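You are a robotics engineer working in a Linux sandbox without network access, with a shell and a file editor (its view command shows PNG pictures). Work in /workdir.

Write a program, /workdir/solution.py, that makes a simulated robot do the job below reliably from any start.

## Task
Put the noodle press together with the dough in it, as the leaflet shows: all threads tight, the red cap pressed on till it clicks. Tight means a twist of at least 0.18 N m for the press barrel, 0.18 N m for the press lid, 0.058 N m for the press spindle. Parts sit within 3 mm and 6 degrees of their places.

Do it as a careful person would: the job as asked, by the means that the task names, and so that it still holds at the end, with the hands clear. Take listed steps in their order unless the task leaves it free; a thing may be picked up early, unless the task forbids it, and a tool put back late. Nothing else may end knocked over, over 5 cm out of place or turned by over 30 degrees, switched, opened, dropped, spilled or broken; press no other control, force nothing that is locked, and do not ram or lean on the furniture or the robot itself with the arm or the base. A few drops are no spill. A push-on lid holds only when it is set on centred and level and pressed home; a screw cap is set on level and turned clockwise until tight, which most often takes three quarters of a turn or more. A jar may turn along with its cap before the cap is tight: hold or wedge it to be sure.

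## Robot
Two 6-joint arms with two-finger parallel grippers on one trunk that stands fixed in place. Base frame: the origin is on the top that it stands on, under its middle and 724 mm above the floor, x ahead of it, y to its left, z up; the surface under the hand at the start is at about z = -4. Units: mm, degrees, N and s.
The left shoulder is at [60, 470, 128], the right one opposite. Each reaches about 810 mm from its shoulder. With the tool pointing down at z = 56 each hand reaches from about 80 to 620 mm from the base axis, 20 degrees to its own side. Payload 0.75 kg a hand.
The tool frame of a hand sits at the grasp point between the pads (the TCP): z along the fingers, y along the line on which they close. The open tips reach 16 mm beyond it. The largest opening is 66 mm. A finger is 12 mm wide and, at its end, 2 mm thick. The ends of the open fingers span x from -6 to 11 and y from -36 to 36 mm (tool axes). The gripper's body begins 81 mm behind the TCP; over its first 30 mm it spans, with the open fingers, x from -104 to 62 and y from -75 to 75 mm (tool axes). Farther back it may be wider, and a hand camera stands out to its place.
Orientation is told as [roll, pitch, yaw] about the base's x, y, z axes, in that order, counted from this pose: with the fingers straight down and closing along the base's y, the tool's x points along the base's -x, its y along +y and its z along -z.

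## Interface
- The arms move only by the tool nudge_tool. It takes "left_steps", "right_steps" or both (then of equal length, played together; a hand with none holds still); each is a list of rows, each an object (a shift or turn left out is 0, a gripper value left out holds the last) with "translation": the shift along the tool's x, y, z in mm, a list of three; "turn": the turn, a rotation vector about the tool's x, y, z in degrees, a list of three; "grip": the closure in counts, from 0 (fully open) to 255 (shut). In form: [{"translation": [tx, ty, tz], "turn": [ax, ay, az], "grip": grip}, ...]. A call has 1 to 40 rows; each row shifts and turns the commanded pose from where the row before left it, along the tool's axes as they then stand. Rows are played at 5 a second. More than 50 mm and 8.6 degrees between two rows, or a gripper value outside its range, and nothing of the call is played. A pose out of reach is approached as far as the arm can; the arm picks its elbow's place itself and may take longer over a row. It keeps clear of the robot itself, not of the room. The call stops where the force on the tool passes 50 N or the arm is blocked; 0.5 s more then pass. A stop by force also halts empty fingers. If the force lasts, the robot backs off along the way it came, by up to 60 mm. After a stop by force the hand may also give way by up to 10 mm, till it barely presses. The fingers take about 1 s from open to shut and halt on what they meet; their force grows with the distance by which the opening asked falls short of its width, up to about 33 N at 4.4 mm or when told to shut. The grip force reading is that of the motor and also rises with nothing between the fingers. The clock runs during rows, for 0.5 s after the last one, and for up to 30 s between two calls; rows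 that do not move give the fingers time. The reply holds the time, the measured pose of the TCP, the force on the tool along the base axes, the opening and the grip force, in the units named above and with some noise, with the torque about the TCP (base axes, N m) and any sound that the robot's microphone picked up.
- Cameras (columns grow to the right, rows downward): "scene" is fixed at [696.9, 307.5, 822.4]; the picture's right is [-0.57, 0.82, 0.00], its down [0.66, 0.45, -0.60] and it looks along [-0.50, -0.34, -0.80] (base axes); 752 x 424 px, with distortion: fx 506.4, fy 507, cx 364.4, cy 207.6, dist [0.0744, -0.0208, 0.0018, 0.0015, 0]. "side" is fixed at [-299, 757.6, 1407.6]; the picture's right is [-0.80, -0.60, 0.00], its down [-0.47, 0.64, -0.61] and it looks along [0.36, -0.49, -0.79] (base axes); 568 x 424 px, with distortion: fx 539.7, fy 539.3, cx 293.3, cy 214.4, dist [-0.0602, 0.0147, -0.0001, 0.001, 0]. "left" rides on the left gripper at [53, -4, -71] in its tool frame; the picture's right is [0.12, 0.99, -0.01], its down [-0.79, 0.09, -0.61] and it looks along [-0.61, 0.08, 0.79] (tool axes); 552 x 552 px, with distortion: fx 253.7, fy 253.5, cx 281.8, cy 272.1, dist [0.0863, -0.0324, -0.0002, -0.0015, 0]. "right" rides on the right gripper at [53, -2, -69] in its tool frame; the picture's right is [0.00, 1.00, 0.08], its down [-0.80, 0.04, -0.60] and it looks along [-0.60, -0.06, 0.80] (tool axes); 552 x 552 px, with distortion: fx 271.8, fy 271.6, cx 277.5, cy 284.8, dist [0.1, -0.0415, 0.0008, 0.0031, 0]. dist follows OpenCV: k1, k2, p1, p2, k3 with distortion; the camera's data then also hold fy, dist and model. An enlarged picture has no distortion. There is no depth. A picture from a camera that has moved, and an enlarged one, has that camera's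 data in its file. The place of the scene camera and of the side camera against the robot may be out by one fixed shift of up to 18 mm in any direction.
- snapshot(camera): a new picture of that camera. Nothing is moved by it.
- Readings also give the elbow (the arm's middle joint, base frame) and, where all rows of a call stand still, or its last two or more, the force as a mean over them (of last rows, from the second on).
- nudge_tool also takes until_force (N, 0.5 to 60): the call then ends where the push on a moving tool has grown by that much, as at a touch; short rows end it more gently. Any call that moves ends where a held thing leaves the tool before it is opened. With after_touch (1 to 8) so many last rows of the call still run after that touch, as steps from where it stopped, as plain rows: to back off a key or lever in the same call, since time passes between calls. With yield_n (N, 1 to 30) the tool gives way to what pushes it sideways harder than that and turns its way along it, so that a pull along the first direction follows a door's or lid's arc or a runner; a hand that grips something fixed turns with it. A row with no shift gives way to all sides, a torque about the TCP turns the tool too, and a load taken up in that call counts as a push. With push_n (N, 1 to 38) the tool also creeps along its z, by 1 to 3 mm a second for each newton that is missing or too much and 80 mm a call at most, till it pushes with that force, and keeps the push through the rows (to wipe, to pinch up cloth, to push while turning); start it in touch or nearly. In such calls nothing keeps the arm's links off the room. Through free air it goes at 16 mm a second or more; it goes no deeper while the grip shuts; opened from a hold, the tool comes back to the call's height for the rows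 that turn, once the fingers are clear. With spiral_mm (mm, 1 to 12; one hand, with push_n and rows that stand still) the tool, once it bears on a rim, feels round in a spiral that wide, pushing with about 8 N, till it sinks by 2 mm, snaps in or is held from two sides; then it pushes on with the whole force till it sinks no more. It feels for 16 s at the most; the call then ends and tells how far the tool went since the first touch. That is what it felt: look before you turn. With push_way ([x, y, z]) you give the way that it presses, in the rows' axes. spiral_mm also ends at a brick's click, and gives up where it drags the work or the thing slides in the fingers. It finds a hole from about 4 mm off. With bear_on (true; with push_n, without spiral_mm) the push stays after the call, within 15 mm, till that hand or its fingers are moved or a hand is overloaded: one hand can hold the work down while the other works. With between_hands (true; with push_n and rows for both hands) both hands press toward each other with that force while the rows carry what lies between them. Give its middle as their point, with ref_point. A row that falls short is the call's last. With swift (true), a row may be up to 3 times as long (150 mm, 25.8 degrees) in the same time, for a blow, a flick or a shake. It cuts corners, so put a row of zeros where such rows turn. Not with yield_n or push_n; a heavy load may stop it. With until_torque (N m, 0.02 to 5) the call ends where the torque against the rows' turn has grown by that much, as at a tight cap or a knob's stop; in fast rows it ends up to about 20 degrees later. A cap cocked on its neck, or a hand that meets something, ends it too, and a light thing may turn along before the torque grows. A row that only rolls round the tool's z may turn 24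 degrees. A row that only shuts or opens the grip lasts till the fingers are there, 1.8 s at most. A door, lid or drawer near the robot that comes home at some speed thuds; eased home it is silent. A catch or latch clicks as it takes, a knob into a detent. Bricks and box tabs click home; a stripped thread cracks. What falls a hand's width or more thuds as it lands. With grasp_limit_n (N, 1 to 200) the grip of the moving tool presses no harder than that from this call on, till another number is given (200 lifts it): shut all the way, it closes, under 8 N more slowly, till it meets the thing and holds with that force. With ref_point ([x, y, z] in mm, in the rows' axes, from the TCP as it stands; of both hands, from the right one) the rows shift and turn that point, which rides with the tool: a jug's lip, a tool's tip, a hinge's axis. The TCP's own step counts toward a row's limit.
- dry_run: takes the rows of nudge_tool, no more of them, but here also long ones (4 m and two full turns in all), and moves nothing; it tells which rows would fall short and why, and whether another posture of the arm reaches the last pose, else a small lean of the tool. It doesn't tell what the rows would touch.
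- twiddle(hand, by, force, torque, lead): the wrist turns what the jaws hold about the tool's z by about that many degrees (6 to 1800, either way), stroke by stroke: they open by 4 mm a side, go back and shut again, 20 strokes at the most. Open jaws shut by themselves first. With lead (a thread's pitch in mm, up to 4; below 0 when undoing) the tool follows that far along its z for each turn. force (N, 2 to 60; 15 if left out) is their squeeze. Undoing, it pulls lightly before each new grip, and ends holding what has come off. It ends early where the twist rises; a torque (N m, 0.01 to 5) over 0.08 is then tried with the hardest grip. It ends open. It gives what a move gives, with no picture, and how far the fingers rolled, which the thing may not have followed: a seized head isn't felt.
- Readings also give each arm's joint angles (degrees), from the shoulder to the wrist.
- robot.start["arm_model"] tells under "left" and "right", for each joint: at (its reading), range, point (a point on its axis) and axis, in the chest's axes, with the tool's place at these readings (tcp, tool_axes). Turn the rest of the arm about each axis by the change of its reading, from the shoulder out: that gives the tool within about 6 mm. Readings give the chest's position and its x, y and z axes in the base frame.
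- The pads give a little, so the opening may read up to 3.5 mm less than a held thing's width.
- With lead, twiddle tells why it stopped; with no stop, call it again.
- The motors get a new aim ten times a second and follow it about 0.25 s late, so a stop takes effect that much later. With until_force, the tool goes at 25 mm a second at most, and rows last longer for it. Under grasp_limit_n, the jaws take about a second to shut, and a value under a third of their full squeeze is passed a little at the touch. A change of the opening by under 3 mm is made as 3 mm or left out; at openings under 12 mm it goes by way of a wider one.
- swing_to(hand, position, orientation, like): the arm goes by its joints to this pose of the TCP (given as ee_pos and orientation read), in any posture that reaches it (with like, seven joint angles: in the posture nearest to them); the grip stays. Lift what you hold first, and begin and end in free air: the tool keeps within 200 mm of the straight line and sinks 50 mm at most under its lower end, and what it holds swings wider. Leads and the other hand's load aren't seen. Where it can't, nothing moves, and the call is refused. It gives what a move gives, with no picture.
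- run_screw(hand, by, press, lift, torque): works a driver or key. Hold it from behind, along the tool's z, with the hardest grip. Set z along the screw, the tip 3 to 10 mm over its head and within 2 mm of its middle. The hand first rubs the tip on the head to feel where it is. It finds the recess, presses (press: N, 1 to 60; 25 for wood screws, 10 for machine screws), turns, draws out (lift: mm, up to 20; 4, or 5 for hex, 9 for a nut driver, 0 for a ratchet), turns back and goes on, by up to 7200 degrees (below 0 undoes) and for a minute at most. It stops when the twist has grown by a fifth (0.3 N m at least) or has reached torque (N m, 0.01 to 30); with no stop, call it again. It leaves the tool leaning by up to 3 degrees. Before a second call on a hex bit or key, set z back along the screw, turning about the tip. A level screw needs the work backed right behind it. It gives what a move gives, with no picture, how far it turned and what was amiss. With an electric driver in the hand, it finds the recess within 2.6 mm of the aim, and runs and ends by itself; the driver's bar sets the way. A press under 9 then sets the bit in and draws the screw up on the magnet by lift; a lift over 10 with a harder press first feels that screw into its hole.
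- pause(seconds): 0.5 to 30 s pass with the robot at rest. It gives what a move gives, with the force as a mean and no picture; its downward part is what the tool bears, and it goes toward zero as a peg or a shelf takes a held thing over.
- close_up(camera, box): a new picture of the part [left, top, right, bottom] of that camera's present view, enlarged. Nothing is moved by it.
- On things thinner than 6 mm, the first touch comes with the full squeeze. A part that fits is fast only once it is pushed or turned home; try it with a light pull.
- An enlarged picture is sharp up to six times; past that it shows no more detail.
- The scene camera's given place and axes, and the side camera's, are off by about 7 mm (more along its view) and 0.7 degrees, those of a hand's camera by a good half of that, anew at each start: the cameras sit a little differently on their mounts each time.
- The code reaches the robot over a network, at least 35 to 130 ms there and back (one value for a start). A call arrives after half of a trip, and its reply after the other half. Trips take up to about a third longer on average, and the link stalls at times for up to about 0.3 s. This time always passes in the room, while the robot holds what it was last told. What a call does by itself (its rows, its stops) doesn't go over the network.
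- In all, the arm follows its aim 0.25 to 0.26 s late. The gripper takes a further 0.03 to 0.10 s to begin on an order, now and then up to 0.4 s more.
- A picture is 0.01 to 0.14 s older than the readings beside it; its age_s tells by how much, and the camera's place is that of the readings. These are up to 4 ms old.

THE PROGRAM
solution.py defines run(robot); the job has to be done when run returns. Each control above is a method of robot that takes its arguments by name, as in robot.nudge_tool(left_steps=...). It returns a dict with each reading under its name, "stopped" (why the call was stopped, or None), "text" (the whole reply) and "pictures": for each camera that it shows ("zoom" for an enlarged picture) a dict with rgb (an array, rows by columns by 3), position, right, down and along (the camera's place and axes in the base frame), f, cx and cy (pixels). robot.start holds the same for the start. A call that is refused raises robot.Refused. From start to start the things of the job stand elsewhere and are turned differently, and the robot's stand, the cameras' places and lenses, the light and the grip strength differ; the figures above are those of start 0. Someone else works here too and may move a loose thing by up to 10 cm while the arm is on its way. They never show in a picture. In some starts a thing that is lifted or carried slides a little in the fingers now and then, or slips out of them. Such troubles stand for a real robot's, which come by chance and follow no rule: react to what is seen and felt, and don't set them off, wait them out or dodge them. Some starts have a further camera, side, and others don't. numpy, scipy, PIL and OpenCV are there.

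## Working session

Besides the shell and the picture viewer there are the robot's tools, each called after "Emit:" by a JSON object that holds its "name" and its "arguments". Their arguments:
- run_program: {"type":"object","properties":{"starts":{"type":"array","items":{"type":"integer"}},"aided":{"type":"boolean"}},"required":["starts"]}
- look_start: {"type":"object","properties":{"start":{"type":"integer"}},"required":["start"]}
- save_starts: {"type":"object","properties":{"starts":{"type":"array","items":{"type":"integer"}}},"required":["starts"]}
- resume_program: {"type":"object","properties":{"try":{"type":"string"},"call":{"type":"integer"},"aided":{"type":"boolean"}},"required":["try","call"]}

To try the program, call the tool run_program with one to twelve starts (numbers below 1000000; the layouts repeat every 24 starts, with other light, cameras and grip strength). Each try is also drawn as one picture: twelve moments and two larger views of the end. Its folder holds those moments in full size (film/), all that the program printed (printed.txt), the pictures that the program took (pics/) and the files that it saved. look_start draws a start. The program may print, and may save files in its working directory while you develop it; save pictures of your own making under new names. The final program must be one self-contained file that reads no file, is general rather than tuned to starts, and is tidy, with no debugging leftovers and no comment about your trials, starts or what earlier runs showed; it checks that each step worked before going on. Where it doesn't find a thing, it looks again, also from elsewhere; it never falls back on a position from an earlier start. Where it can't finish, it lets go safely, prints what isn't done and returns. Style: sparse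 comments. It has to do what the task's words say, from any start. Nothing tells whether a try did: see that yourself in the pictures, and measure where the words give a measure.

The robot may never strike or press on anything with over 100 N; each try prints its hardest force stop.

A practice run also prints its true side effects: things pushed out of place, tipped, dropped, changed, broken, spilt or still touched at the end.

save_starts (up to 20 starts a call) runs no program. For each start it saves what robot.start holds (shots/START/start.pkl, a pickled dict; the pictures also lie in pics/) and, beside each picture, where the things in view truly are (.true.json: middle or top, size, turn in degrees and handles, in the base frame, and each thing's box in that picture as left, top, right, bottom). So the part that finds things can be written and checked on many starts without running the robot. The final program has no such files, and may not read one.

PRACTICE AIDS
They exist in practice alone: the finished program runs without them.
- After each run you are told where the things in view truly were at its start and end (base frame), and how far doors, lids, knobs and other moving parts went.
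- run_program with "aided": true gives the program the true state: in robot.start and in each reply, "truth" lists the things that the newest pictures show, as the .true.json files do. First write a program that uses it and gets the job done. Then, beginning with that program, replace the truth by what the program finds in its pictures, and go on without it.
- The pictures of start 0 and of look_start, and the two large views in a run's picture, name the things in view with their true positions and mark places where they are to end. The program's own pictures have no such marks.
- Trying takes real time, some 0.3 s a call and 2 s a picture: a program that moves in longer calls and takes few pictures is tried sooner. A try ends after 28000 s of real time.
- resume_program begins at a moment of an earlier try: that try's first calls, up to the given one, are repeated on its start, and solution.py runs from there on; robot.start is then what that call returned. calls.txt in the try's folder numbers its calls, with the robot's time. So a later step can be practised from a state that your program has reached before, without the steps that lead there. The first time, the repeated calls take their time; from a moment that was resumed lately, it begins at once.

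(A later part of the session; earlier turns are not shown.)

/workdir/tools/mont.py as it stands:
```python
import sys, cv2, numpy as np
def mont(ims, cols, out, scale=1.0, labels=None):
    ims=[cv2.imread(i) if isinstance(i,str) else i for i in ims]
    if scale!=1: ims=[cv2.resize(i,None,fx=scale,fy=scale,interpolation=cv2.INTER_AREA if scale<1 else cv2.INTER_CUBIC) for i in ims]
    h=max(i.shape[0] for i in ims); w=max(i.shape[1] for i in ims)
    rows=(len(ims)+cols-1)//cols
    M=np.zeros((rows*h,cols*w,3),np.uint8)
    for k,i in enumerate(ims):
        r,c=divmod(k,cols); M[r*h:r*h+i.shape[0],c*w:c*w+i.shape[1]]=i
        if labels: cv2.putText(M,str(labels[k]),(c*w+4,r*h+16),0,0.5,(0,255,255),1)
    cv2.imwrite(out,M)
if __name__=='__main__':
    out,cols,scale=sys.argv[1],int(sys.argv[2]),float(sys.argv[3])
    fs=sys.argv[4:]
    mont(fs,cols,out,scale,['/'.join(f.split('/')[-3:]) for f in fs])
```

```bash
cd /workdir && cat > tools/kin0.py <<'E'
import pickle,numpy as np
from scipy.spatial.transform import Rotation as Rot
from scipy.optimize import least_squares
np.set_printoptions(precision=2,suppress=True,linewidth=200)
R0=np.diag([-1.,1,-1])
def ori2R(o): return Rot.from_euler('xyz',o,degrees=True).as_matrix()@R0
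J=[0,1,3,4,5,6]
class Chain:
    def __init__(s,m):
        s.at=np.radians(m['at'])[J]; s.pt=np.array(m['point'])[J]+[0,0,128.1]; a=np.array(m['axis'])[J]; s.ax=a/np.linalg.norm(a,axis=1)[:,None]
        s.p=np.array(m['tcp'])+[0,0,128.1]; s.R=Rot.from_matrix(np.array(m['tool_axes']).T).as_matrix()
    def fk(s,q):
        R=np.eye(3);t=np.zeros(3);A=[];P=[]
        for a,p,d in zip(s.ax,s.pt,q-s.at):
            A.append(R@a);P.append(R@p+t)
            r=Rot.from_rotvec(a*d).as_matrix(); t=t+R@(p-r@p); R=R@r
        p=R@s.p+t;A=np.array(A);P=np.array(P)
        return p,R@s.R,np.vstack([np.cross(A,p-P).T,A.T]),A,P
    def ik(s,p,R,q):
        q=q.copy()
        for i in range(30):
            a,b,Jm,_,_=s.fk(q); e=np.r_[p-a,Rot.from_matrix(R@b.T).as_rotvec()]; q+=np.linalg.solve(Jm,e)
        return q
if __name__=='__main__':
  for st in (4,11):
    s,log=pickle.load(open(f'runs/004_start{st}/log.pkl','rb'))
    print(s['chest position'])
    for h in('left','right'):
        c=Chain(s['arm_model'][h]); 
        if st==4: print(*c.fk(np.zeros(6))[:2],*c.fk(np.zeros(6))[3:],sep='\n')
        E=[];qp=c.at;n_=0
        for i,(n,k,r) in enumerate(log):
            if n=='swing_to' and k['hand']==h and i+1<len(log) and log[i+1][0]=='pause':
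                r0=r;r=log[i+1][2]
                q=np.radians(r[h+'_joint angles'])[J]; p,R,Jm,_,_=c.fk(q)
                E.append(np.r_[p-r[h+'_ee_pos'],np.degrees(Rot.from_matrix(R@ori2R(r[h+'_orientation']).T).as_rotvec())])
                qc=c.ik(np.array(k['position']),ori2R(k['orientation']),q)
                F=np.r_[np.array(r[h+'_mean force'])/1000,r[h+'_moment']]
                if n_<14 and (st,h) in((4,'left'),(11,'right')): print(np.sign(q-qp).astype(int),np.degrees(qc-q),Jm.T@F,np.array(r[h+'_ee_pos'])-r0[h+'_ee_pos'])
                qp=q;n_+=1
        print(h,np.mean(E,0),np.std(E,0))
E
python3 tools/kin0.py
```

```text
[-0.0, 0.0, 128.0]
[119.57 469.96 927.77]
[[ 1.  0. -0.]
 [-0.  1.  0.]
 [ 0. -0.  1.]]
[[ 0.  0. -1.]
 [ 0.  1.  0.]
 [ 0.  1.  0.]
 [-0.  0. -1.]
 [-0.  1.  0.]
 [-0. -0. -1.]]
[[ 60.   470.    80.1 ]
 [ 60.   470.   128.1 ]
 [119.56 470.   428.13]
 [119.55 470.04 628.09]
 [119.61 469.96 728.11]
 [119.64 470.02 832.85]]
[ 1  1  1 -1 -1 -1] [ 0.13 -0.56  0.17 -0.26 -0.28 -0.31] [ 0.03 -1.64 -1.32  0.07 -0.19  0.13] [ 0.   0.2 -0.3]
[ 1  1  1 -1 -1 -1] [ 0.01 -1.76  0.01 -0.24 -0.01 -0.14] [ 0.15 -1.09 -3.56  0.09 -2.63  0.14] [ 0.4 -0.4 -1.1]
[ 1 -1 -1  1  1  1] [-0.09 -1.96 -0.98  0.09 -0.01  0.33] [-0.02  2.38  1.5  -0.06 -0.05 -0.11] [-0.2  0.3  0. ]
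[-1 -1  1  1 -1  1] [-0.03 -1.64  0.09  0.38 -0.32  0.33] [-0.94 -0.48 -2.82  0.04 -2.05 -0.13] [-0.2 -0.3  0.1]
[ 1 -1 -1 -1  1 -1] [ 0.29 -1.75 -0.71 -0.33 -0.15 -0.21] [-0.12  1.92  1.64  0.08  0.2   0.11] [0.4 0.5 1.5]
[-1  1  1  1 -1 -1] [ 0.06 -0.18 -0.4   0.11  0.17 -0.13] [-0.08 -1.29 -0.96  0.04 -0.07  0.11] [-0.5 -0.7 -0.3]
[ 1 -1 -1 -1  1 -1] [-0.1  -1.56 -0.24  0.05  0.16 -0.19] [-0.04 -0.02 -2.42  0.16 -2.06  0.12] [1.1 0.9 0.1]
[ 1  1 -1  1  1  1] [ 0.24 -0.47 -0.92 -0.04  0.14  0.48] [-0.03  0.4   1.33 -0.03  1.01 -0.13] [-0.3 -1.4  0. ]
[-1 -1  1  1 -1  1] [-0.36 -1.16  0.01  0.39 -0.32  0.33] [-0.11 -0.13 -2.74  0.08 -1.64 -0.18] [-0.1  0.1 -0.2]
[ 1  1 -1 -1  1 -1] [ 0.21 -0.19 -1.3  -0.06  0.38 -0.41] [-0.04  1.02  3.44  0.02  2.09  0.1 ] [0.4 0.1 0.3]
[-1 -1  1  1 -1 -1] [-0.14 -1.23 -0.24  0.41  0.05 -0.13] [-1.19  0.49 -1.94  0.48 -1.49  0.1 ] [-0.1 -0.2  0.2]
[ 1  1 -1 -1  1  1] [ 0.11 -0.65 -0.76 -0.16 -0.1   0.24] [-0.13  1.17  3.55  0.05  2.44 -0.15] [ 0.5  0.  -0.1]
[-1  1  1  1 -1  1] [-0.18 -0.56  0.29  0.03 -0.4   0.21] [ 0.11 -1.52 -1.32  0.03 -0.23 -0.13] [-0.8 -0.8 -0.4]
[ 1 -1  1 -1 -1  1] [ 0.17 -1.62 -0.23 -0.15  0.02  0.44] [ 0.53 -0.34 -3.31 -0.23 -2.48 -0.15] [0.2 0.1 0. ]
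left [ 0.03  0.05  0.17  0.01 -0.   -0.01] [0.23 0.2  0.32 0.05 0.05 0.05]
[ 119.35 -469.95  927.81]
[[ 1. -0. -0.]
 [ 0.  1.  0.]
 [ 0. -0.  1.]]
[[ 0.  0.  1.]
 [ 0.  1.  0.]
 [ 0.  1. -0.]
 [ 0. -0.  1.]
 [ 0.  1.  0.]
 [-0.  0.  1.]]
[[  60.   -470.     80.1 ]
 [  60.   -470.    128.1 ]
 [ 119.58 -469.97  428.1 ]
 [ 119.54 -470.    628.14]
 [ 119.51 -469.97  728.06]
 [ 119.5  -469.97  832.89]]
right [-0.    0.01  0.04 -0.01  0.   -0.01] [0.3  0.21 0.31 0.06 0.04 0.06]
[0.0, -0.0, 128.0]
left [-0.07  0.05  0.1   0.    0.   -0.01] [0.24 0.21 0.31 0.05 0.05 0.05]
[ 1  1 -1  1  1 -1] [ 0.01 -0.49 -1.11 -0.    0.02 -0.2 ] [ 0.46  1.81  3.84 -0.15  3.45  0.11] [ 0.   0.  -0.1]
[ 1 -1  1 -1 -1  1] [ 0.39 -2.05  0.05 -0.28 -0.1   0.65] [ 0.01 -1.03 -4.04 -0.04 -3.38 -0.13] [ 0.1  0.  -0.2]
[ 1  1 -1  1  1  1] [ 0.29 -0.44 -1.26  0.12  0.37  0.09] [-0.26  0.05  0.58 -0.15  0.8  -0.1 ] [0.1 1.1 0. ]
[ 1 -1  1  1  1  1] [ 0.06 -1.85 -0.42  0.07 -0.12  0.18] [ 0.05  0.73 -0.29 -0.02 -0.95 -0.06] [-0.6 -1.2  0.2]
[-1  1 -1  1  1 -1] [   -0.49 -6949.3  14033.73    14.35 -7085.77    34.41] [0.2  0.38 1.2  0.07 1.78 0.07] [0. 0. 0.]
[-1 -1  1  1 -1 -1] [-0.33 -2.14  0.01  0.08 -0.06 -0.04] [-0.16 -1.17 -4.24  0.09 -3.71  0.07] [ 0.4 -0.3 -0.4]
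[ 1 -1  1 -1 -1 -1] [ 0.33 -1.85  0.03 -0.11 -0.07 -0.16] [-0.22 -0.48 -3.03 -0.05 -2.5   0.08] [ 0.2 -0.1  0. ]
[-1 -1  1  1 -1 -1] [-0.25 -1.9   0.22  0.15 -0.37 -0.38] [ 0.16 -0.6  -3.66  0.11 -2.75  0.11] [0.1 0.1 0.1]
[ 1  1 -1 -1  1 -1] [ 0.24 -0.61 -0.76 -0.25 -0.19 -0.29] [-0.51  1.64  3.97  0.03  2.94  0.04] [0.1 0.  0.1]
[-1  1 -1  1  1  1] [-0.37 -1.02 -0.29  0.17 -0.35  0.06] [ 0.21  2.1   3.59  0.    3.47 -0.06] [0.1 0.1 0. ]
[-1 -1  1 -1 -1  1] [-0.1  -2.51  0.63  0.04 -0.53  0.2 ] [ 0.03 -1.43 -3.9   0.02 -4.11 -0.12] [ 0.5 -0.4 -0.1]
[ 1 -1  1 -1 -1 -1] [-0.16 -2.25  0.04 -0.18 -0.28 -0.38] [ 1.7  -0.91 -4.   -0.02 -3.76  0.06] [ 0.9 -0.6 -0.1]
[-1  1 -1  1  1  1] [-0.14 -1.78 -1.61  0.08  0.51  0.34] [ 0.32  2.49  1.38 -0.    0.01 -0.07] [-0.6  0.1  0. ]
[-1 -1  1 -1  1  1] [-0.34 -2.1   0.17  0.02 -0.08  0.27] [ 0.1  -0.85 -3.45  0.08 -3.3  -0.06] [-0.2 -0.3  0. ]
right [-0.07  0.16  0.06  0.01 -0.01  0.01] [0.28 0.19 0.3  0.05 0.04 0.06]
```

```bash
cd /workdir && cat > tools/truth.py <<'E'
import json,glob
def truth(s):
    t={}
    for k in (s%24,s%24+24):
        for f in glob.glob(f'/workdir/shots/{k}/pics/*.true.json'):
            for th in json.load(open(f))['things']: t[th['name']]=th
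    return t
E
python3 - <<'E'
import sys; sys.path.insert(0,'tools')
from truth import truth
import numpy as np
T=[truth(s) for s in range(24)]
T=[t for t in T if 'beech board' in t]
L=np.array([t['beech board']['size'][0] for t in T]); print(L)
for n in T[0]:
    if n=='napkin': continue
    S=np.array([t[n]['size'] if n in t else [np.nan]*3 for t in T])
    lo=np.nanmax((S-.5)/(L+.5)[:,None],0)*820; hi=np.nanmin((S+.5)/(L-.5)[:,None],0)*820
    print(n,[f'{a:.2f}..{b:.2f}' for a,b in zip(lo,hi)])
for s in range(24):
    t=truth(s); h=t['black cross handle']; b=t['press barrel']; z=t['noodle press stand']['foot_top_z'][0]
    print(s,h['tilt'],h['yaw'],h['centre'][2]-z,np.array(h['foot_top_z'])-z,'|',b['tilt'],b['centre'][2]-z, t.get('beech board',{}).get('centre'),t.get('beech board',{}).get('yaw'))
E
```

```text
[771. 778. 796. 772. 766. 777. 790. 774. 793. 784. 803. 786. 757. 763.
 759. 764. 788. 796. 773. 777. 769. 778. 817. 782.]
noodle press stand ['143.83..144.08', '143.83..144.08', '73.89..74.05']
brass noodle die ['45.99..46.07', '45.99..46.07', '9.96..10.02']
noodle dough ['40.92..41.03', '38.90..39.05', '49.94..50.10']
white piston ['45.65..45.87', '45.65..45.87', '25.97..26.04']
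black cross handle ['131.81..132.06', '20.78..20.89', '13.95..14.02']
press barrel ['60.88..61.04', '60.88..61.04', '94.92..95.03']
press lid ['61.94..62.10', '61.94..62.10', '29.87..30.06']
press spindle ['21.94..22.02', '21.94..22.02', '90.87..91.11']
red end cap ['19.97..20.05', '18.94..19.07', '15.96..16.04']
beech board ['819.00..821.00', '339.69..340.10', '33.88..34.01']
noodle press leaflet ['454.11..422.30', '208.38..194.33', '286.32..266.64']
0 15 83.0 14.0 [ 5. 23.] | 93 27.0 [360.0, -31.0, 12.0] -86.0
1 15 -85.0 14.0 [ 5. 23.] | 93 28.0 [346.0, -62.0, 8.0] -85.0
2 15 90.0 14.0 [ 5. 23.] | 93 28.0 [357.0, -27.0, 16.0] -90.0
3 15 102.0 14.0 [ 5. 23.] | 93 27.0 [317.0, -21.0, 16.0] -89.0
4 12 -49.0 11.0 [-2. 24.] | 93 27.0 [328.0, -2.0, 10.0] -93.0
5 15 94.0 14.0 [ 6. 23.] | 93 28.0 [360.0, -8.0, 9.0] -92.0
6 17 105.0 12.0 [-3. 27.] | 93 28.0 [352.0, -38.0, 10.0] -87.0
7 14 115.0 11.0 [-2. 24.] | 94 26.0 [327.0, -3.0, 8.0] -89.0
8 15 93.0 14.0 [ 5. 23.] | 93 28.0 [307.0, -30.0, 9.0] -87.0
9 15 89.0 14.0 [ 5. 24.] | 93 28.0 [342.0, -54.0, 15.0] -86.0
10 15 77.0 15.0 [ 5. 24.] | 93 29.0 [304.0, 17.0, 10.0] -94.0
11 15 -97.0 14.0 [ 5. 23.] | 93 28.0 [327.0, 12.0, 8.0] -97.0
12 15 -88.0 14.0 [ 5. 23.] | 93 27.0 [322.0, -57.0, 14.0] -88.0
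13 15 100.0 14.0 [ 5. 23.] | 93 27.0 [356.0, -13.0, 7.0] -88.0
14 15 94.0 14.0 [ 5. 22.] | 93 27.0 [324.0, -28.0, 10.0] -91.0
15 15 -87.0 13.0 [ 4. 22.] | 93 27.0 [310.0, -10.0, 15.0] -91.0
16 15 92.0 14.0 [ 5. 23.] | 93 27.0 [343.0, -3.0, 15.0] -85.0
17 15 -89.0 14.0 [ 5. 24.] | 90 26.0 [328.0, -38.0, 15.0] -89.0
18 15 79.0 14.0 [ 5. 23.] | 93 28.0 [334.0, 11.0, 16.0] -83.0
19 15 -78.0 14.0 [ 5. 23.] | 93 27.0 [349.0, -35.0, 8.0] -87.0
20 15 -94.0 14.0 [ 5. 23.] | 93 28.0 [269.0, -6.0, 10.0] -86.0
21 15 81.0 14.0 [ 5. 23.] | 93 28.0 [314.0, -1.0, 11.0] -97.0
22 15 96.0 15.0 [ 6. 24.] | 93 29.0 [353.0, -33.0, 10.0] -83.0
23 15 78.0 14.0 [ 5. 23.] | 90 26.0 [364.0, -72.0, 7.0] -91.0
```

```bash
cd /workdir
cat > src/a_base.py <<'E'
import math

import cv2
import numpy as np
from scipy.spatial.transform import Rotation

X, Y, Z = np.eye(3)
DOWN = np.diag([-1.0, 1.0, -1.0])


# ---------------------------------------------------------------- frames

def unit(v):
    return v / np.maximum(np.linalg.norm(v, axis=-1, keepdims=True), 1e-12)


def length(v):
    return float(np.linalg.norm(v))


def rot(vector):
    return cv2.Rodrigues(np.asarray(vector, float))[0]


def rotvec(matrix):
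    return Rotation.from_matrix(matrix[:3, :3]).as_rotvec()


def frame(axes=None, at=(0, 0, 0)):
    m = np.eye(4)
    if axes is not None:
        m[:3, :3] = axes[:3, :3]
    m[:3, 3] = at
    return m


def shift(x=0.0, y=0.0, z=0.0):
    return frame(at=(x, y, z))


def turn(axis, degrees):
    return frame(rot(np.asarray(axis) * math.radians(degrees)))


def inv(m):
    return frame(m[:3, :3].T, -m[:3, :3].T @ m[:3, 3])


def carry(m, points):
    return np.asarray(points, float) @ m[:3, :3].T + m[:3, 3]


def moved(m, twist):
    """The frame shifted by twist[:3] and turned about its own origin by twist[3:]."""
    return frame(rot(twist[3:6]) @ m[:3, :3], m[:3, 3] + twist[:3])


def difference(a, b):
    return np.r_[a[:3, 3] - b[:3, 3], rotvec(a[:3, :3] @ b[:3, :3].T)]


def angle_between(a, b):
    return math.degrees(math.atan2(length(np.cross(a, b)), float(np.dot(a, b))))


def heading(v):
    return math.degrees(math.atan2(v[1], v[0]))


def wrapped(degrees, period=360.0):
    return (degrees + period / 2) % period - period / 2


def swing(a, b):
    """The least rotation that takes direction a to direction b."""
    return turn(unit(np.cross(a, b)), angle_between(a, b))
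E
cat > src/b_shapes.py <<'E'


# ---------------------------------------------------------------- shapes

class Lathe:
    """A solid of revolution, given by an anticlockwise outline of (radius, height)."""

    def __init__(self, outline, place=None, smooth=()):
        self.a = np.array(outline, float)
        self.d = np.roll(self.a, -1, axis=0) - self.a
        self.normal = unit(self.d[:, ::-1] * [1, -1])
        self.corner_normal = unit(self.normal + np.roll(self.normal, 1, axis=0))
        self.creases = [i for i, (r, _) in enumerate(self.a) if r > 0 and i not in smooth]
        self.place = np.eye(4) if place is None else place

    def edges(self, eye, step):
        """Points, tangents, outward normals and outline positions of creases and silhouettes."""
        spot, phi, normal, upright = [], [], [], []
        for i in self.creases:
            count = int(np.clip(2 * math.pi * self.a[i, 0] / step, 12, 120))
            spot += [i] * count
            phi += list((np.arange(count) + 0.37 * i) * 2 * math.pi / count)
            normal += [self.corner_normal[i]] * count
            upright += [False] * count
        far, toward = math.hypot(eye[0], eye[1]), math.atan2(eye[1], eye[0])
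        for i, (a, d, n) in enumerate(zip(self.a, self.d, self.normal)):
            reach = n[0] * a[0] + n[1] * (a[1] - eye[2])
            if n[0] > 0.05 and abs(reach) < n[0] * far:
                count = max(1, round(length(d) / step))
                for side in (-1, 1):
                    spot += list(i + (np.arange(count) + 0.5) / count)
                    phi += [toward + side * math.acos(reach / (n[0] * far))] * count
                    normal += [n] * count
                    upright += [True] * count
        spot, phi = np.array(spot, float), np.array(phi)
        out = np.c_[np.cos(phi), np.sin(phi), 0 * phi]
        along = spun(unit(self.d[spot.astype(int)]), out)
        tangents = np.where(np.array(upright)[:, None], along, np.cross(Z, out))
        return spun(self.outline_at(spot), out), tangents, spun(np.array(normal), out), spot

    def outline_at(self, spot):
        return self.a[spot.astype(int)] + self.d[spot.astype(int)] * (spot % 1)[:, None]

    def on_outline(self, r, z):
        r, z = r - self.a[:, 0], z - self.a[:, 1]
        along = (r * self.d[:, 0] + z * self.d[:, 1]) / (self.d ** 2).sum(1)
        return (along >= 0) & (along <= 1) & (abs(r * self.normal[:, 0] + z * self.normal[:, 1]) < 0.01)

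    def hides(self, points, eye):
        (x, y, z), (dx, dy, dz) = points.T[:, :, None], (eye - points).T[:, :, None]
        nr, nz = self.normal.T
        rest = (self.normal * self.a).sum(1) - nz * z
        a = nr ** 2 * (dx * dx + dy * dy) - (nz * dz) ** 2 + 1e-9
        b = nr ** 2 * (x * dx + y * dy) + rest * nz * dz
        root = np.sqrt(np.maximum(b * b - a * (nr ** 2 * (x * x + y * y) - rest ** 2), 0))
        t = np.array([-b - root, -b + root]) / a
        hit = (t > 0) & (t < 1) & self.on_outline(np.hypot(x + t * dx, y + t * dy), z + t * dz)
        return hit.any(axis=(0, 2))


class Square(Lathe):
    """Like a Lathe, but of square section; the outline gives half the width."""

    FACES = np.array([X, Y, -X, -Y])

    def edges(self, eye, step):
        rows = []
        for out in self.FACES:
            side = np.cross(Z, out)
            for i in self.creases:
                (r, z), (nr, nz) = self.a[i], self.corner_normal[i]
                for u in np.linspace(-0.8, 0.8, max(3, round(2 * r / step))):
                    rows.append((r * (out + u * side) + z * Z, side, nr * out + nz * Z, i))
            for i, (a, d, n) in enumerate(zip(self.a, self.d, self.normal)):
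                if a[0] > 0 and abs(n[0]) > 0.9:
                    for u in np.linspace(0.1, 0.9, max(3, round(length(d) / step))):
                        r, z = a + u * d
                        rows.append((r * (out + side) + z * Z, Z, n[0] * (out + side), i + u))
        return tuple(np.array(column, float) for column in zip(*rows))

    def hides(self, points, eye):
        (x, y, z), (dx, dy, dz) = points.T[:, :, None], (eye - points).T[:, :, None]
        nr, nz = self.normal.T
        r, dr = np.array([x, y, -x, -y]), np.array([dx, dy, -dx, -dy])
        t = ((self.normal * self.a).sum(1) - nr * r - nz * z) / (nr * dr + nz * dz + 1e-9)
        wide = np.maximum(abs(x + t * dx), abs(y + t * dy))
        return ((t > 0) & (t < 1) & self.on_outline(wide, z + t * dz)).any(axis=(0, 2))


def spun(rz, out):
    return out * rz[:, :1] + Z * rz[:, 1:]


class Body:
    """A shape, which is a list of solids, at a pose and a scale."""

    def __init__(self, solids, pose, scale):
        self.solids, self.pose, self.scale = solids, pose, scale

    def local(self, solid, points):
        return carry(inv(solid.place), carry(inv(self.pose), points) / self.scale)

    def hides(self, points, eye):
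        return np.any([s.hides(self.local(s, points), self.local(s, eye)) for s in self.solids], axis=0)

    def edges(self, eye, step):
        """Points and tangents of the edges that can be seen from eye."""
        found = []
        for k, solid in enumerate(self.solids):
            points, tangents, normals, spot = solid.edges(self.local(solid, eye), step)
            axes = (self.pose @ solid.place)[:3, :3].T
            points = carry(self.pose, carry(solid.place, points) * self.scale)
            found.append((points, tangents @ axes, normals @ axes, spot + 100 * k))
        points, tangents, normals, spot = map(np.concatenate, zip(*found))
        seen = ~self.hides(points + 0.08 * normals, eye)
        return points[seen], tangents[seen], spot[seen]
E
cat > tools/dev0.py <<'E'
import sys,pickle,json,cv2,numpy as np
sys.path.insert(0,'/workdir/tools')
from mont import mont
from truth import truth
np.set_printoptions(precision=2,suppress=True,linewidth=200)
def loadpic(path):
    p=json.load(open(path+'.json')); p={k:(np.array(v) if isinstance(v,list) else v) for k,v in p.items()}
    p['rgb']=cv2.imread(path+'.png')[:,:,::-1].copy(); return p
def dec(p):
    p=dict(p); p['rgb']=cv2.imdecode(p['rgb'],1); return p
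E
python3 - <<'E'
import sys; sys.path.insert(0,'tools')
from dev0 import *
s,log=pickle.load(open('runs/004_start4/log.pkl','rb'))
ims=[]
for i,(n,k,r) in enumerate(log):
    if n=='nudge_tool':
        h=list(k)[0][:-6]; print(k,r[h+'_finger_gap'],r[h+'_gripper_force'],r['t'])
        if k[h+'_steps'][0]['grip'] in (60,180,255) and h=='left': ims+=[dec(log[i+j][2]['pictures']['zoom'])['rgb'][:,:,::-1] for j in (1,2)]
ims=[((i/255.)**0.6*255).astype(np.uint8) for i in ims]
mont(ims[::2]+ims[1::2],3,'v/a.jpg')
E
```

```text
{'left_steps': [{'grip': 0}, {}, {}]} 65.9 0.1 115.6
{'left_steps': [{'grip': 60}, {}, {}]} 50.0 0.0 117.1
{'left_steps': [{'grip': 120}, {}, {}]} 34.9 0.0 118.6
{'left_steps': [{'grip': 180}, {}, {}]} 19.1 0.2 120.3
{'left_steps': [{'grip': 230}, {}, {}]} 6.1 0.1 121.8
{'left_steps': [{'grip': 255}, {}, {}]} 0.0 25.9 123.3
{'left_steps': [{'grip': 0}, {}, {}]} 65.9 0.1 125.4
{'right_steps': [{'grip': 0}, {}, {}]} 65.9 0.0 214.9
{'right_steps': [{'grip': 60}, {}, {}]} 50.0 0.1 216.4
{'right_steps': [{'grip': 120}, {}, {}]} 34.9 0.0 217.9
{'right_steps': [{'grip': 180}, {}, {}]} 19.1 0.1 219.4
{'right_steps': [{'grip': 230}, {}, {}]} 6.1 0.1 220.9
{'right_steps': [{'grip': 255}, {}, {}]} 0.0 25.6 222.4
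{'right_steps': [{'grip': 0}, {}, {}]} 65.5 0.1 224.5
```

View /workdir/v/a.jpg

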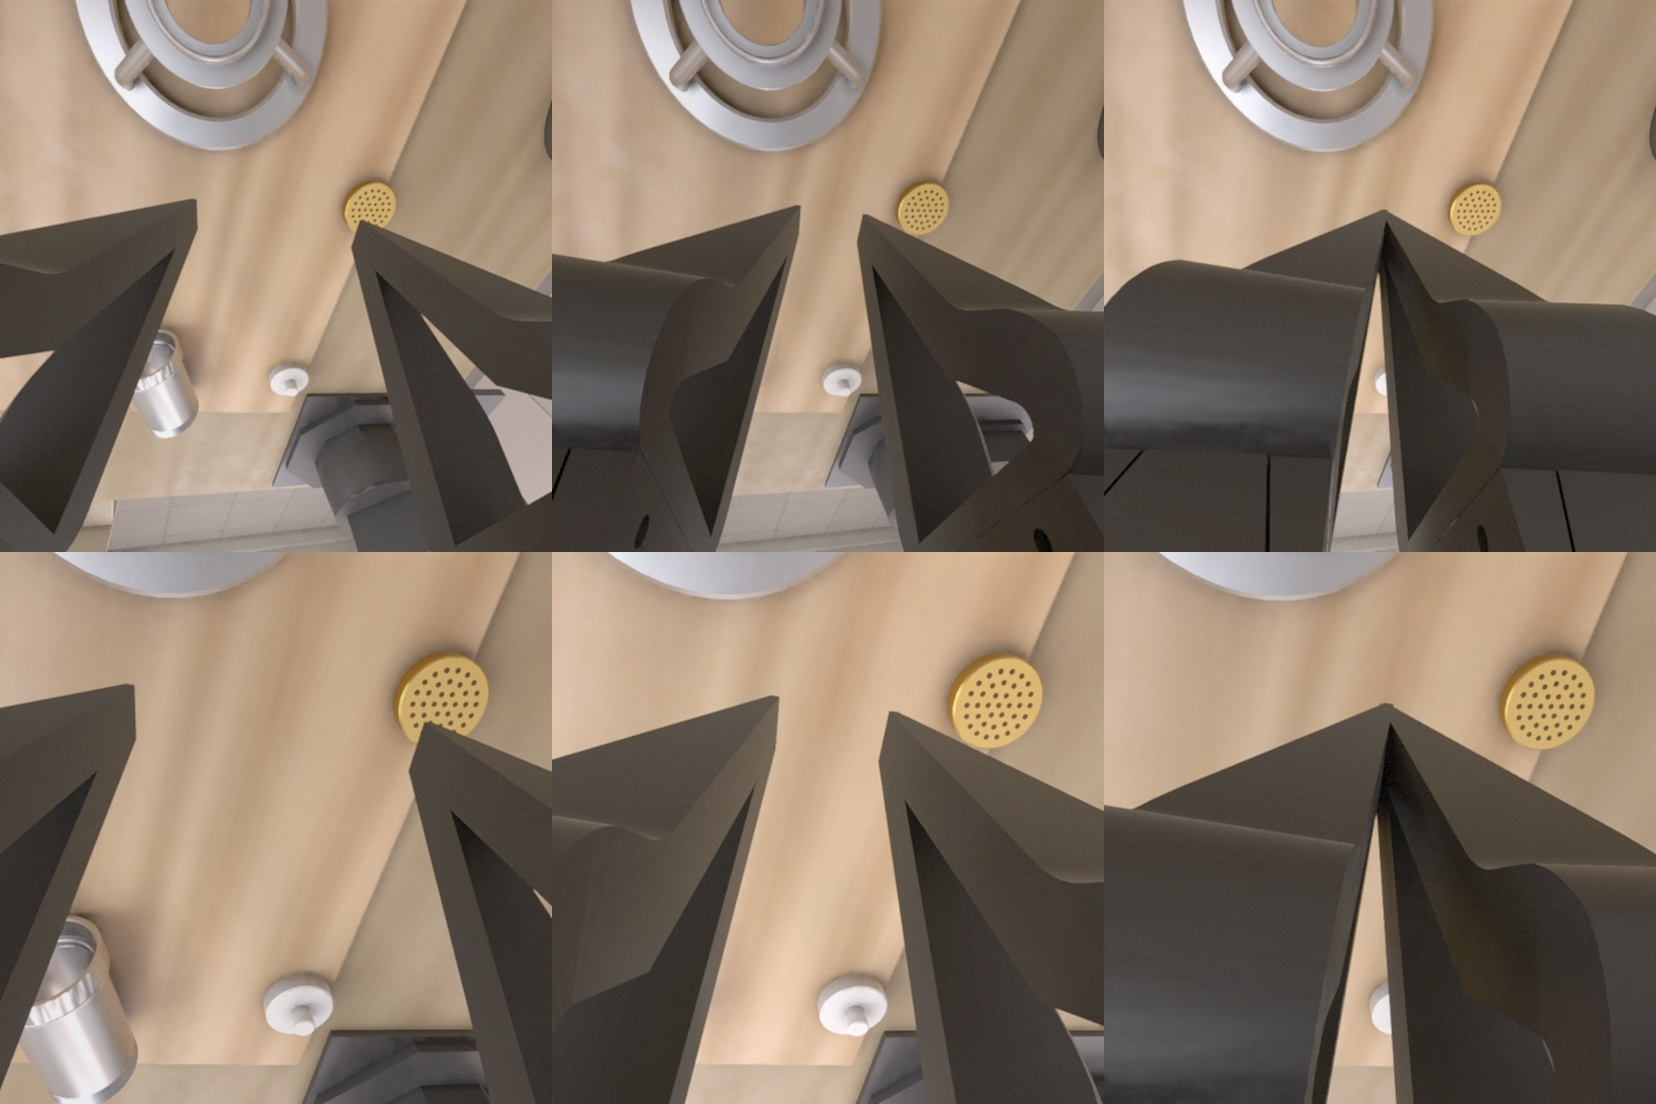

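```bash
cd /workdir && cat > src/d_fit.py <<'E'


# ---------------------------------------------------------------- fitting shapes to edges

class View:
    """A picture without distortion, with the camera's pose and a mask of what the fingers leave free."""

    def __init__(self, rgb, f, centre, pose, free=None):
        self.rgb, self.f, self.centre, self.pose = rgb, f, np.array(centre, float), pose
        self.free = np.ones(rgb.shape[:2], np.uint8) if free is None else free
        self.log = np.log(rgb.astype(np.float32) + 25)
        self.blurs = {}

    @property
    def eye(self):
        return self.pose[:3, 3]

    def project(self, points):
        p = (np.asarray(points, float) - self.eye) @ self.pose[:3, :3]
        return p[..., :2] / np.maximum(p[..., 2:], 1e-3) * self.f + self.centre

    def rays(self, pixels):
        p = (np.asarray(pixels, float) - self.centre) / self.f
        return np.concatenate([p, np.ones_like(p[..., :1])], axis=-1) @ self.pose[:3, :3].T

    def on_level(self, pixels, z):
        rays = self.rays(pixels)
        return self.eye + rays * (z - self.eye[2]) / np.minimum(rays[..., 2:], -1e-3)

    def shows(self, points):
        return lookup(self.free, self.project(points)) > 0

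    def pixel_size(self, point):
        return float((point - self.eye) @ self.pose[:3, 2]) / self.f

    def blurred(self, sigma):
        if sigma not in self.blurs:
            self.blurs[sigma] = cv2.GaussianBlur(self.log, (0, 0), sigma)
        return self.blurs[sigma]

    def crossings(self, pixels, normals, reach, most=8):
        """Offsets and strengths of the sharp edges met along each normal."""
        pitch = max(1, round(reach / 14))
        offsets = np.arange(-math.ceil(reach / pitch) - 3, math.ceil(reach / pitch) + 4) * pitch
        line = pixels[:, None] + offsets[:, None] * normals[:, None]
        image, aside = self.blurred(0.6 * pitch), normals[:, None, ::-1] * [pitch, -pitch]
        profile = np.mean([cv2.remap(image, np.float32(line + k * aside), None, cv2.INTER_LINEAR,
                                     borderMode=cv2.BORDER_REPLICATE) for k in (-3, -1.5, 0, 1.5, 3)], axis=0)
        slope = np.gradient(profile, axis=1)
        tint = slope - slope.mean(axis=2, keepdims=True)
        slope = np.sqrt((slope ** 2 + 3 * tint ** 2).mean(axis=2))
        sharp = slope - cv2.erode(slope, np.ones((1, 7), np.uint8))
        left, mid, right = slope[:, :-2], slope[:, 1:-1], slope[:, 2:]
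        peak = (mid > left) & (mid >= right) & (lookup(self.free, line[:, 1:-1]) > 0)
        strength = peak * sharp[:, 1:-1] ** 2 / (sharp[:, 1:-1] ** 2 + 0.018 ** 2)
        at = offsets[1:-1] + peak * pitch * (right - left) / np.maximum(2 * (2 * mid - left - right), 1e-9)
        best = np.argsort(-strength, axis=1)[:, :most]
        return np.take_along_axis(at, best, 1), np.take_along_axis(strength, best, 1)


def lookup(image, pixels):
    u, v = np.moveaxis(np.rint(np.clip(pixels, -1, 1e5)).astype(int), -1, 0)
    inside = (u >= 0) & (v >= 0) & (u < image.shape[1]) & (v < image.shape[0])
    return image[v * inside, u * inside] * inside.reshape(inside.shape + (1,) * (image.ndim - 2))


def outline(view, body, others=(), spacing=6.0):
    """The body's unhidden edge points, with their pixels and their normals in the picture."""
    step = max(0.8, spacing * abs(view.pixel_size(body.pose[:3, 3])))
    points, tangents, spot = body.edges(view.eye, step)
    seen = view.shows(points)
    for other in others:
        seen[seen] = ~other.hides(points[seen] + 0.3 * unit(view.eye - points[seen]), view.eye)
    points, pixels = points[seen], view.project(points[seen])
    normals = unit(view.project(points + 0.01 * tangents[seen]) - pixels)[:, ::-1] * [1, -1]
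    return points, pixels, normals, spot[seen]


class Fit:
    """Finds the x, within spread of zero, for which the bodies place(x) lie best on the views' edges."""

    def __init__(self, views, place, spread, others=(), rounds=(1, 0.5, 0.2, 0.05)):
        self.views, self.place, self.others = views, place, list(others)
        self.spread = np.array(spread, float)
        self.u = np.zeros(len(spread))
        self.support, self.count = 0.0, 0
        self.random = np.random.default_rng(0)
        for share in rounds:
            self.improve(share)
        self.x = self.u * self.spread
        self.bodies = place(self.x)

    def measure(self, share):
        bodies = self.place(self.u * self.spread)
        nudged = [self.place((self.u + 1e-3 * e) * self.spread) for e in np.eye(len(self.u))]
        for view in self.views:
            for k, body in enumerate(bodies):
                points, pixels, normals, _ = outline(view, body, bodies[:k] + bodies[k + 1:] + self.others)
                if len(points) < 5:
                    continue
                local = carry(inv(body.pose), points) / body.scale
                slope = np.array([((view.project(carry(b[k].pose, local * b[k].scale)) - pixels) * normals).sum(1)
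                                  for b in nudged]).T * 1e3
                wobble = share * math.sqrt((slope ** 2).sum(1).mean())
                at, strength = view.crossings(pixels, normals, min(2.5 * wobble + 3, 60))
                blur = max(0.7, 0.2 * wobble, 0.1 / view.pixel_size(points.mean(0)))
                yield slope / blur, at / blur, strength

    def improve(self, share):
        found = list(self.measure(share))
        if not found:
            self.support, self.count = 0.0, 0
            return
        slope, at, strength = map(np.concatenate, zip(*found))
        size = len(self.u)
        trust = min(0.5, 80 / len(at))

        def match(steps, width):
            return strength * np.exp(-0.5 * ((at - (steps @ slope.T)[..., None]) / width) ** 2)

        def merit(steps, width):
            return trust * match(steps, width).max(2).sum(1) - 0.25 * ((self.u + steps) ** 2).sum(1)

        steps = self.random.normal(0, share, (150 if share > 0.1 else 5, size))
        steps = np.vstack([np.zeros(size), steps[np.argsort(-merit(steps, 2.0))[:11]]])
        for width in (2.0, 2.0, 1.6, 1.3, 1.0, 1.0, 1.0):
            weights = match(steps, width)
            weights /= weights.sum(2, keepdims=True) + 0.25
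            total = weights.sum(2)
            stiffness = trust * (slope.T * total[:, None]) @ slope
            pull = trust * (weights * at).sum(2) @ slope - 0.5 * self.u
            steps = np.linalg.solve(stiffness + 0.5 * np.eye(size), pull[..., None])[..., 0]
        best = int(np.argmax(merit(steps, 1.0)))
        self.u = self.u + steps[best]
        self.support, self.count = float(match(steps[best:best + 1], 1.5).max(2).mean()), len(at)
        self.information = stiffness[best] / np.outer(self.spread, self.spread)
E
cat > src/c_parts.py <<'E'
STAND = [Lathe([(52, 0), (72, 0), (72, 8.5), (70.5, 10), (52, 10)]),
         Lathe([(19.5, 52), (36, 52), (36, 61), (35, 62), (26.5, 62), (26.5, 73), (25.5, 74), (24.5, 74), (23.5, 73), (23.5, 70), (19.5, 70)])]
DIE = [Lathe([(0, 0), (22, 0), (23, 1), (23, 9), (22, 10), (0, 10)])]
PISTON = [Lathe([(0, 0), (21.9, 0), (22.9, 1), (22.9, 11), (21.9, 12), (6.5, 12), (6.5, 25), (5.5, 26), (0, 26)])]
LID = [Lathe([(27, 0), (31, 0), (31, 17.5), (29.5, 19), (12, 19), (12, 30), (7, 30), (6, 29), (6, 14), (27, 14)])]
BARREL = [Lathe([(27, 0), (30.5, 0), (30.5, 14), (29, 15.5), (26.5, 15.5), (26.5, 83), (26.5, 94), (25.5, 95), (23.5, 95), (23.5, 12), (27, 12)])]
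SPINDLE = [Lathe([(0, 0), (4, 0), (5.3, 1.3), (5.3, 56), (11, 56), (11, 68), (3, 68), (3, 90), (2, 91), (0, 91)])]
CAP = [Lathe([(0, 0), (9.75, 0), (9.75, 10), (8.5, 14), (5, 16), (0, 16)], smooth=(3, 4))]
E
cat > tools/dev1.py <<'E'
from dev0 import *
for f in('a_base','b_shapes','c_parts','d_fit'): exec(open(f'/workdir/src/{f}.py').read())
def mkview(p):
    R=Rotation.from_matrix(np.array([p['right'],p['down'],p['along']]).T).as_matrix()
    return View(p['rgb'],p['f'],(p['cx'],p['cy']),frame(R,p['position']))
def draw(v,bodies,k=1.0,others=(),flip=True,gamma=0.8):
    im=cv2.resize(((v.rgb[:,:,::-1]/255.)**gamma*255).astype(np.uint8),None,fx=k,fy=k,interpolation=cv2.INTER_CUBIC)
    for b in bodies:
        for u in outline(v,b,[o for o in list(bodies)+list(others) if o is not b])[1]:
            cv2.circle(im,tuple(np.rint(((u+.5)*k-.5)*16).astype(int)),14,(0,255,0),-1,cv2.LINE_AA,4)
    return im[::-1,::-1].copy() if flip else im
def coarse(v,body,reach=150):
    P,px,n,_=outline(v,body)
    im=v.blurred(2.0); gx=cv2.Sobel(im,-1,1,0)/8; gy=cv2.Sobel(im,-1,0,1)/8
    a=(gx*gx-gy*gy).sum(2); b=(2*gx*gy).sum(2); m=(gx*gx+gy*gy).sum(2)+0.02**2
    F=cv2.GaussianBlur(np.dstack([a/m,b/m]),(0,0),2)
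    g=np.arange(-reach,reach+1,3); S=np.stack(np.meshgrid(g,g),-1).reshape(-1,2)
    sel=slice(None,None,max(1,len(px)//150)); px=px[sel];n=n[sel]
    sc=(lookup(F,px+S[:,None])*np.c_[n[:,0]**2-n[:,1]**2,2*n[:,0]*n[:,1]]).sum((1,2))
    s=S[sc.argmax()]; c=px.mean(0)
    v.pose=frame(swing(v.rays(c+s),v.rays(c))@v.pose,v.eye)
def anchor(v,body,spread=(2,2,2,.03,.03,.001),rounds=(1,.7,.4,.2,.05),mid=0):
    """move the view so that it agrees with the body"""
    B=body.pose@shift(z=mid)
    f=Fit([v],lambda x:[Body(body.solids,moved(B,x)@shift(z=-mid),body.scale)],spread,rounds=rounds)
    v.pose=body.pose@inv(f.bodies[0].pose)@v.pose
    return f
def bundle(views,bodies,solids,free,iters=6,tie=None):
    """free: list of groups of (solid,vertex,coord) moving together"""
    for it in range(iters):
        wid=max(0.9,3*0.7**it)
        A=[];b=[];W=[];n=len(free)+6*len(views)
        for k,(v,body) in enumerate(zip(views,bodies)):
            P,px,nr,spot=outline(v,body,spacing=3)
            if len(P)<5: continue
            J=np.zeros((len(P),n))
            dp=lambda D:((v.project(P+1e-3*D)-px)*nr).sum(1)*1e3
            for j,e in enumerate(np.eye(3)):
                J[:,len(free)+6*k+j]=dp(e); J[:,len(free)+6*k+3+j]=dp(np.cross(e,P-body.pose[:3,3]))/50
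            for j,g in enumerate(free):
                for (si,vi,c) in g:
                    s=solids[si]; sp=spot-100*si; m=len(s.a)
                    w=np.where((sp>=0)&(sp<m),np.maximum(0,1-abs((sp-vi+m/2)%m-m/2)),0)
                    L=body.local(s,P); D=(unit(L*[1,1,0]) if type(s) is Lathe else L*[1,1,0]/abs(L[:,:2]).max(1,keepdims=True)) if c==0 else np.tile(Z,(len(P),1))
                    J[:,j]+=w*dp(D@(body.pose@s.place)[:3,:3].T*body.scale)
            at,st=v.crossings(px,nr,10)
            w=st*np.exp(-.5*(at/wid)**2); w/=w.sum(1,keepdims=True)+.25
            A.append(J);W.append(w.sum(1));b.append((w*at).sum(1))
        A=np.vstack(A);W=np.concatenate(W);b=np.concatenate(b)
        H=(A.T*W)@A+np.eye(n)*0.5
        d=np.linalg.solve(H,A.T@b)
        for j,g in enumerate(free):
            for (si,vi,c) in g: solids[si].a[vi,c]+=d[j]
        for s in solids:
            cr=s.creases; s.__init__(s.a,s.place); s.creases=cr
        for k,(v,body) in enumerate(zip(views,bodies)):
            x=d[len(free)+6*k:][:6]/[1,1,1,50,50,50]; v.pose=body.pose@inv(moved(body.pose,x))@v.pose
    for s in solids: print([tuple(float(x) for x in np.round(a,2)) for a in s.a])
E
cat > tools/m1.py <<'E'
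from dev1 import *
T=truth(0); s=771/820
ims=[];out={}
for name,sh,ids,mid in (('noodle press stand',STAND,(35,38),40),('brass noodle die',DIE,(43,46),5),('white piston',PISTON,(59,62),12),('press lid',LID,(83,86),15),('press spindle',SPINDLE,(91,94),60),('red end cap',CAP,(98,102),8)):
    b=Body(sh,shift(*T[name]['centre'][:2],7),s)
    for i in ids:
        v=mkview(loadpic(f'runs/003_start0/pics/{i:03d}_zoom')); p0=v.pose.copy()
        coarse(v,b); f=anchor(v,b,(3,3,3,.04,.04,.001),mid=mid); f=anchor(v,b,(1,1,1,.02,.02,.001),mid=mid)
        print(name,round(f.support,2),f.count,difference(v.pose,p0)*[1,1,1,57,57,57]); ims.append(draw(v,[b])); out[i]=v.pose
pickle.dump(out,open('v/p003.pkl','wb'))
mont(ims,4,'v/a.jpg',0.9)
E
time python3 tools/m1.py
```

```text
noodle press stand 0.62 1045 [-0.46  3.15 -6.46 -2.79 -0.59 -0.42]
noodle press stand 0.52 899 [ 5.02  3.19 -4.91 -1.23 -2.68  0.87]
brass noodle die 0.82 305 [ 0.6   1.31 -7.25 -2.43 -1.27 -0.59]
brass noodle die 0.75 316 [ 7.18  0.99 -4.42  0.05 -2.86  2.2 ]
white piston 0.57 431 [ 4.7   4.2  -6.64 -2.3   1.59 -0.27]
white piston 0.65 433 [ 7.83  1.52 -3.24  0.18  1.53  2.73]
press lid 0.54 499 [ 8.    1.45 -3.93 -1.53  2.21 -0.27]
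press lid 0.41 458 [10.56  4.18  2.25 -1.27  3.7   1.63]
press spindle 0.64 160 [-8.58  4.92 -0.09 -3.29 -1.4  -0.47]
press spindle 0.53 236 [ 0.76  3.18 -3.98 -1.28 -2.58  0.27]
red end cap 0.81 133 [  3.39   1.64 -10.5   -2.65  -0.22  -0.65]
red end cap 0.82 127 [14.34  1.91 -2.14 -0.18 -1.26  2.55]
real	0m3.468s
user	0m3.213s
sys	0m0.375s
```

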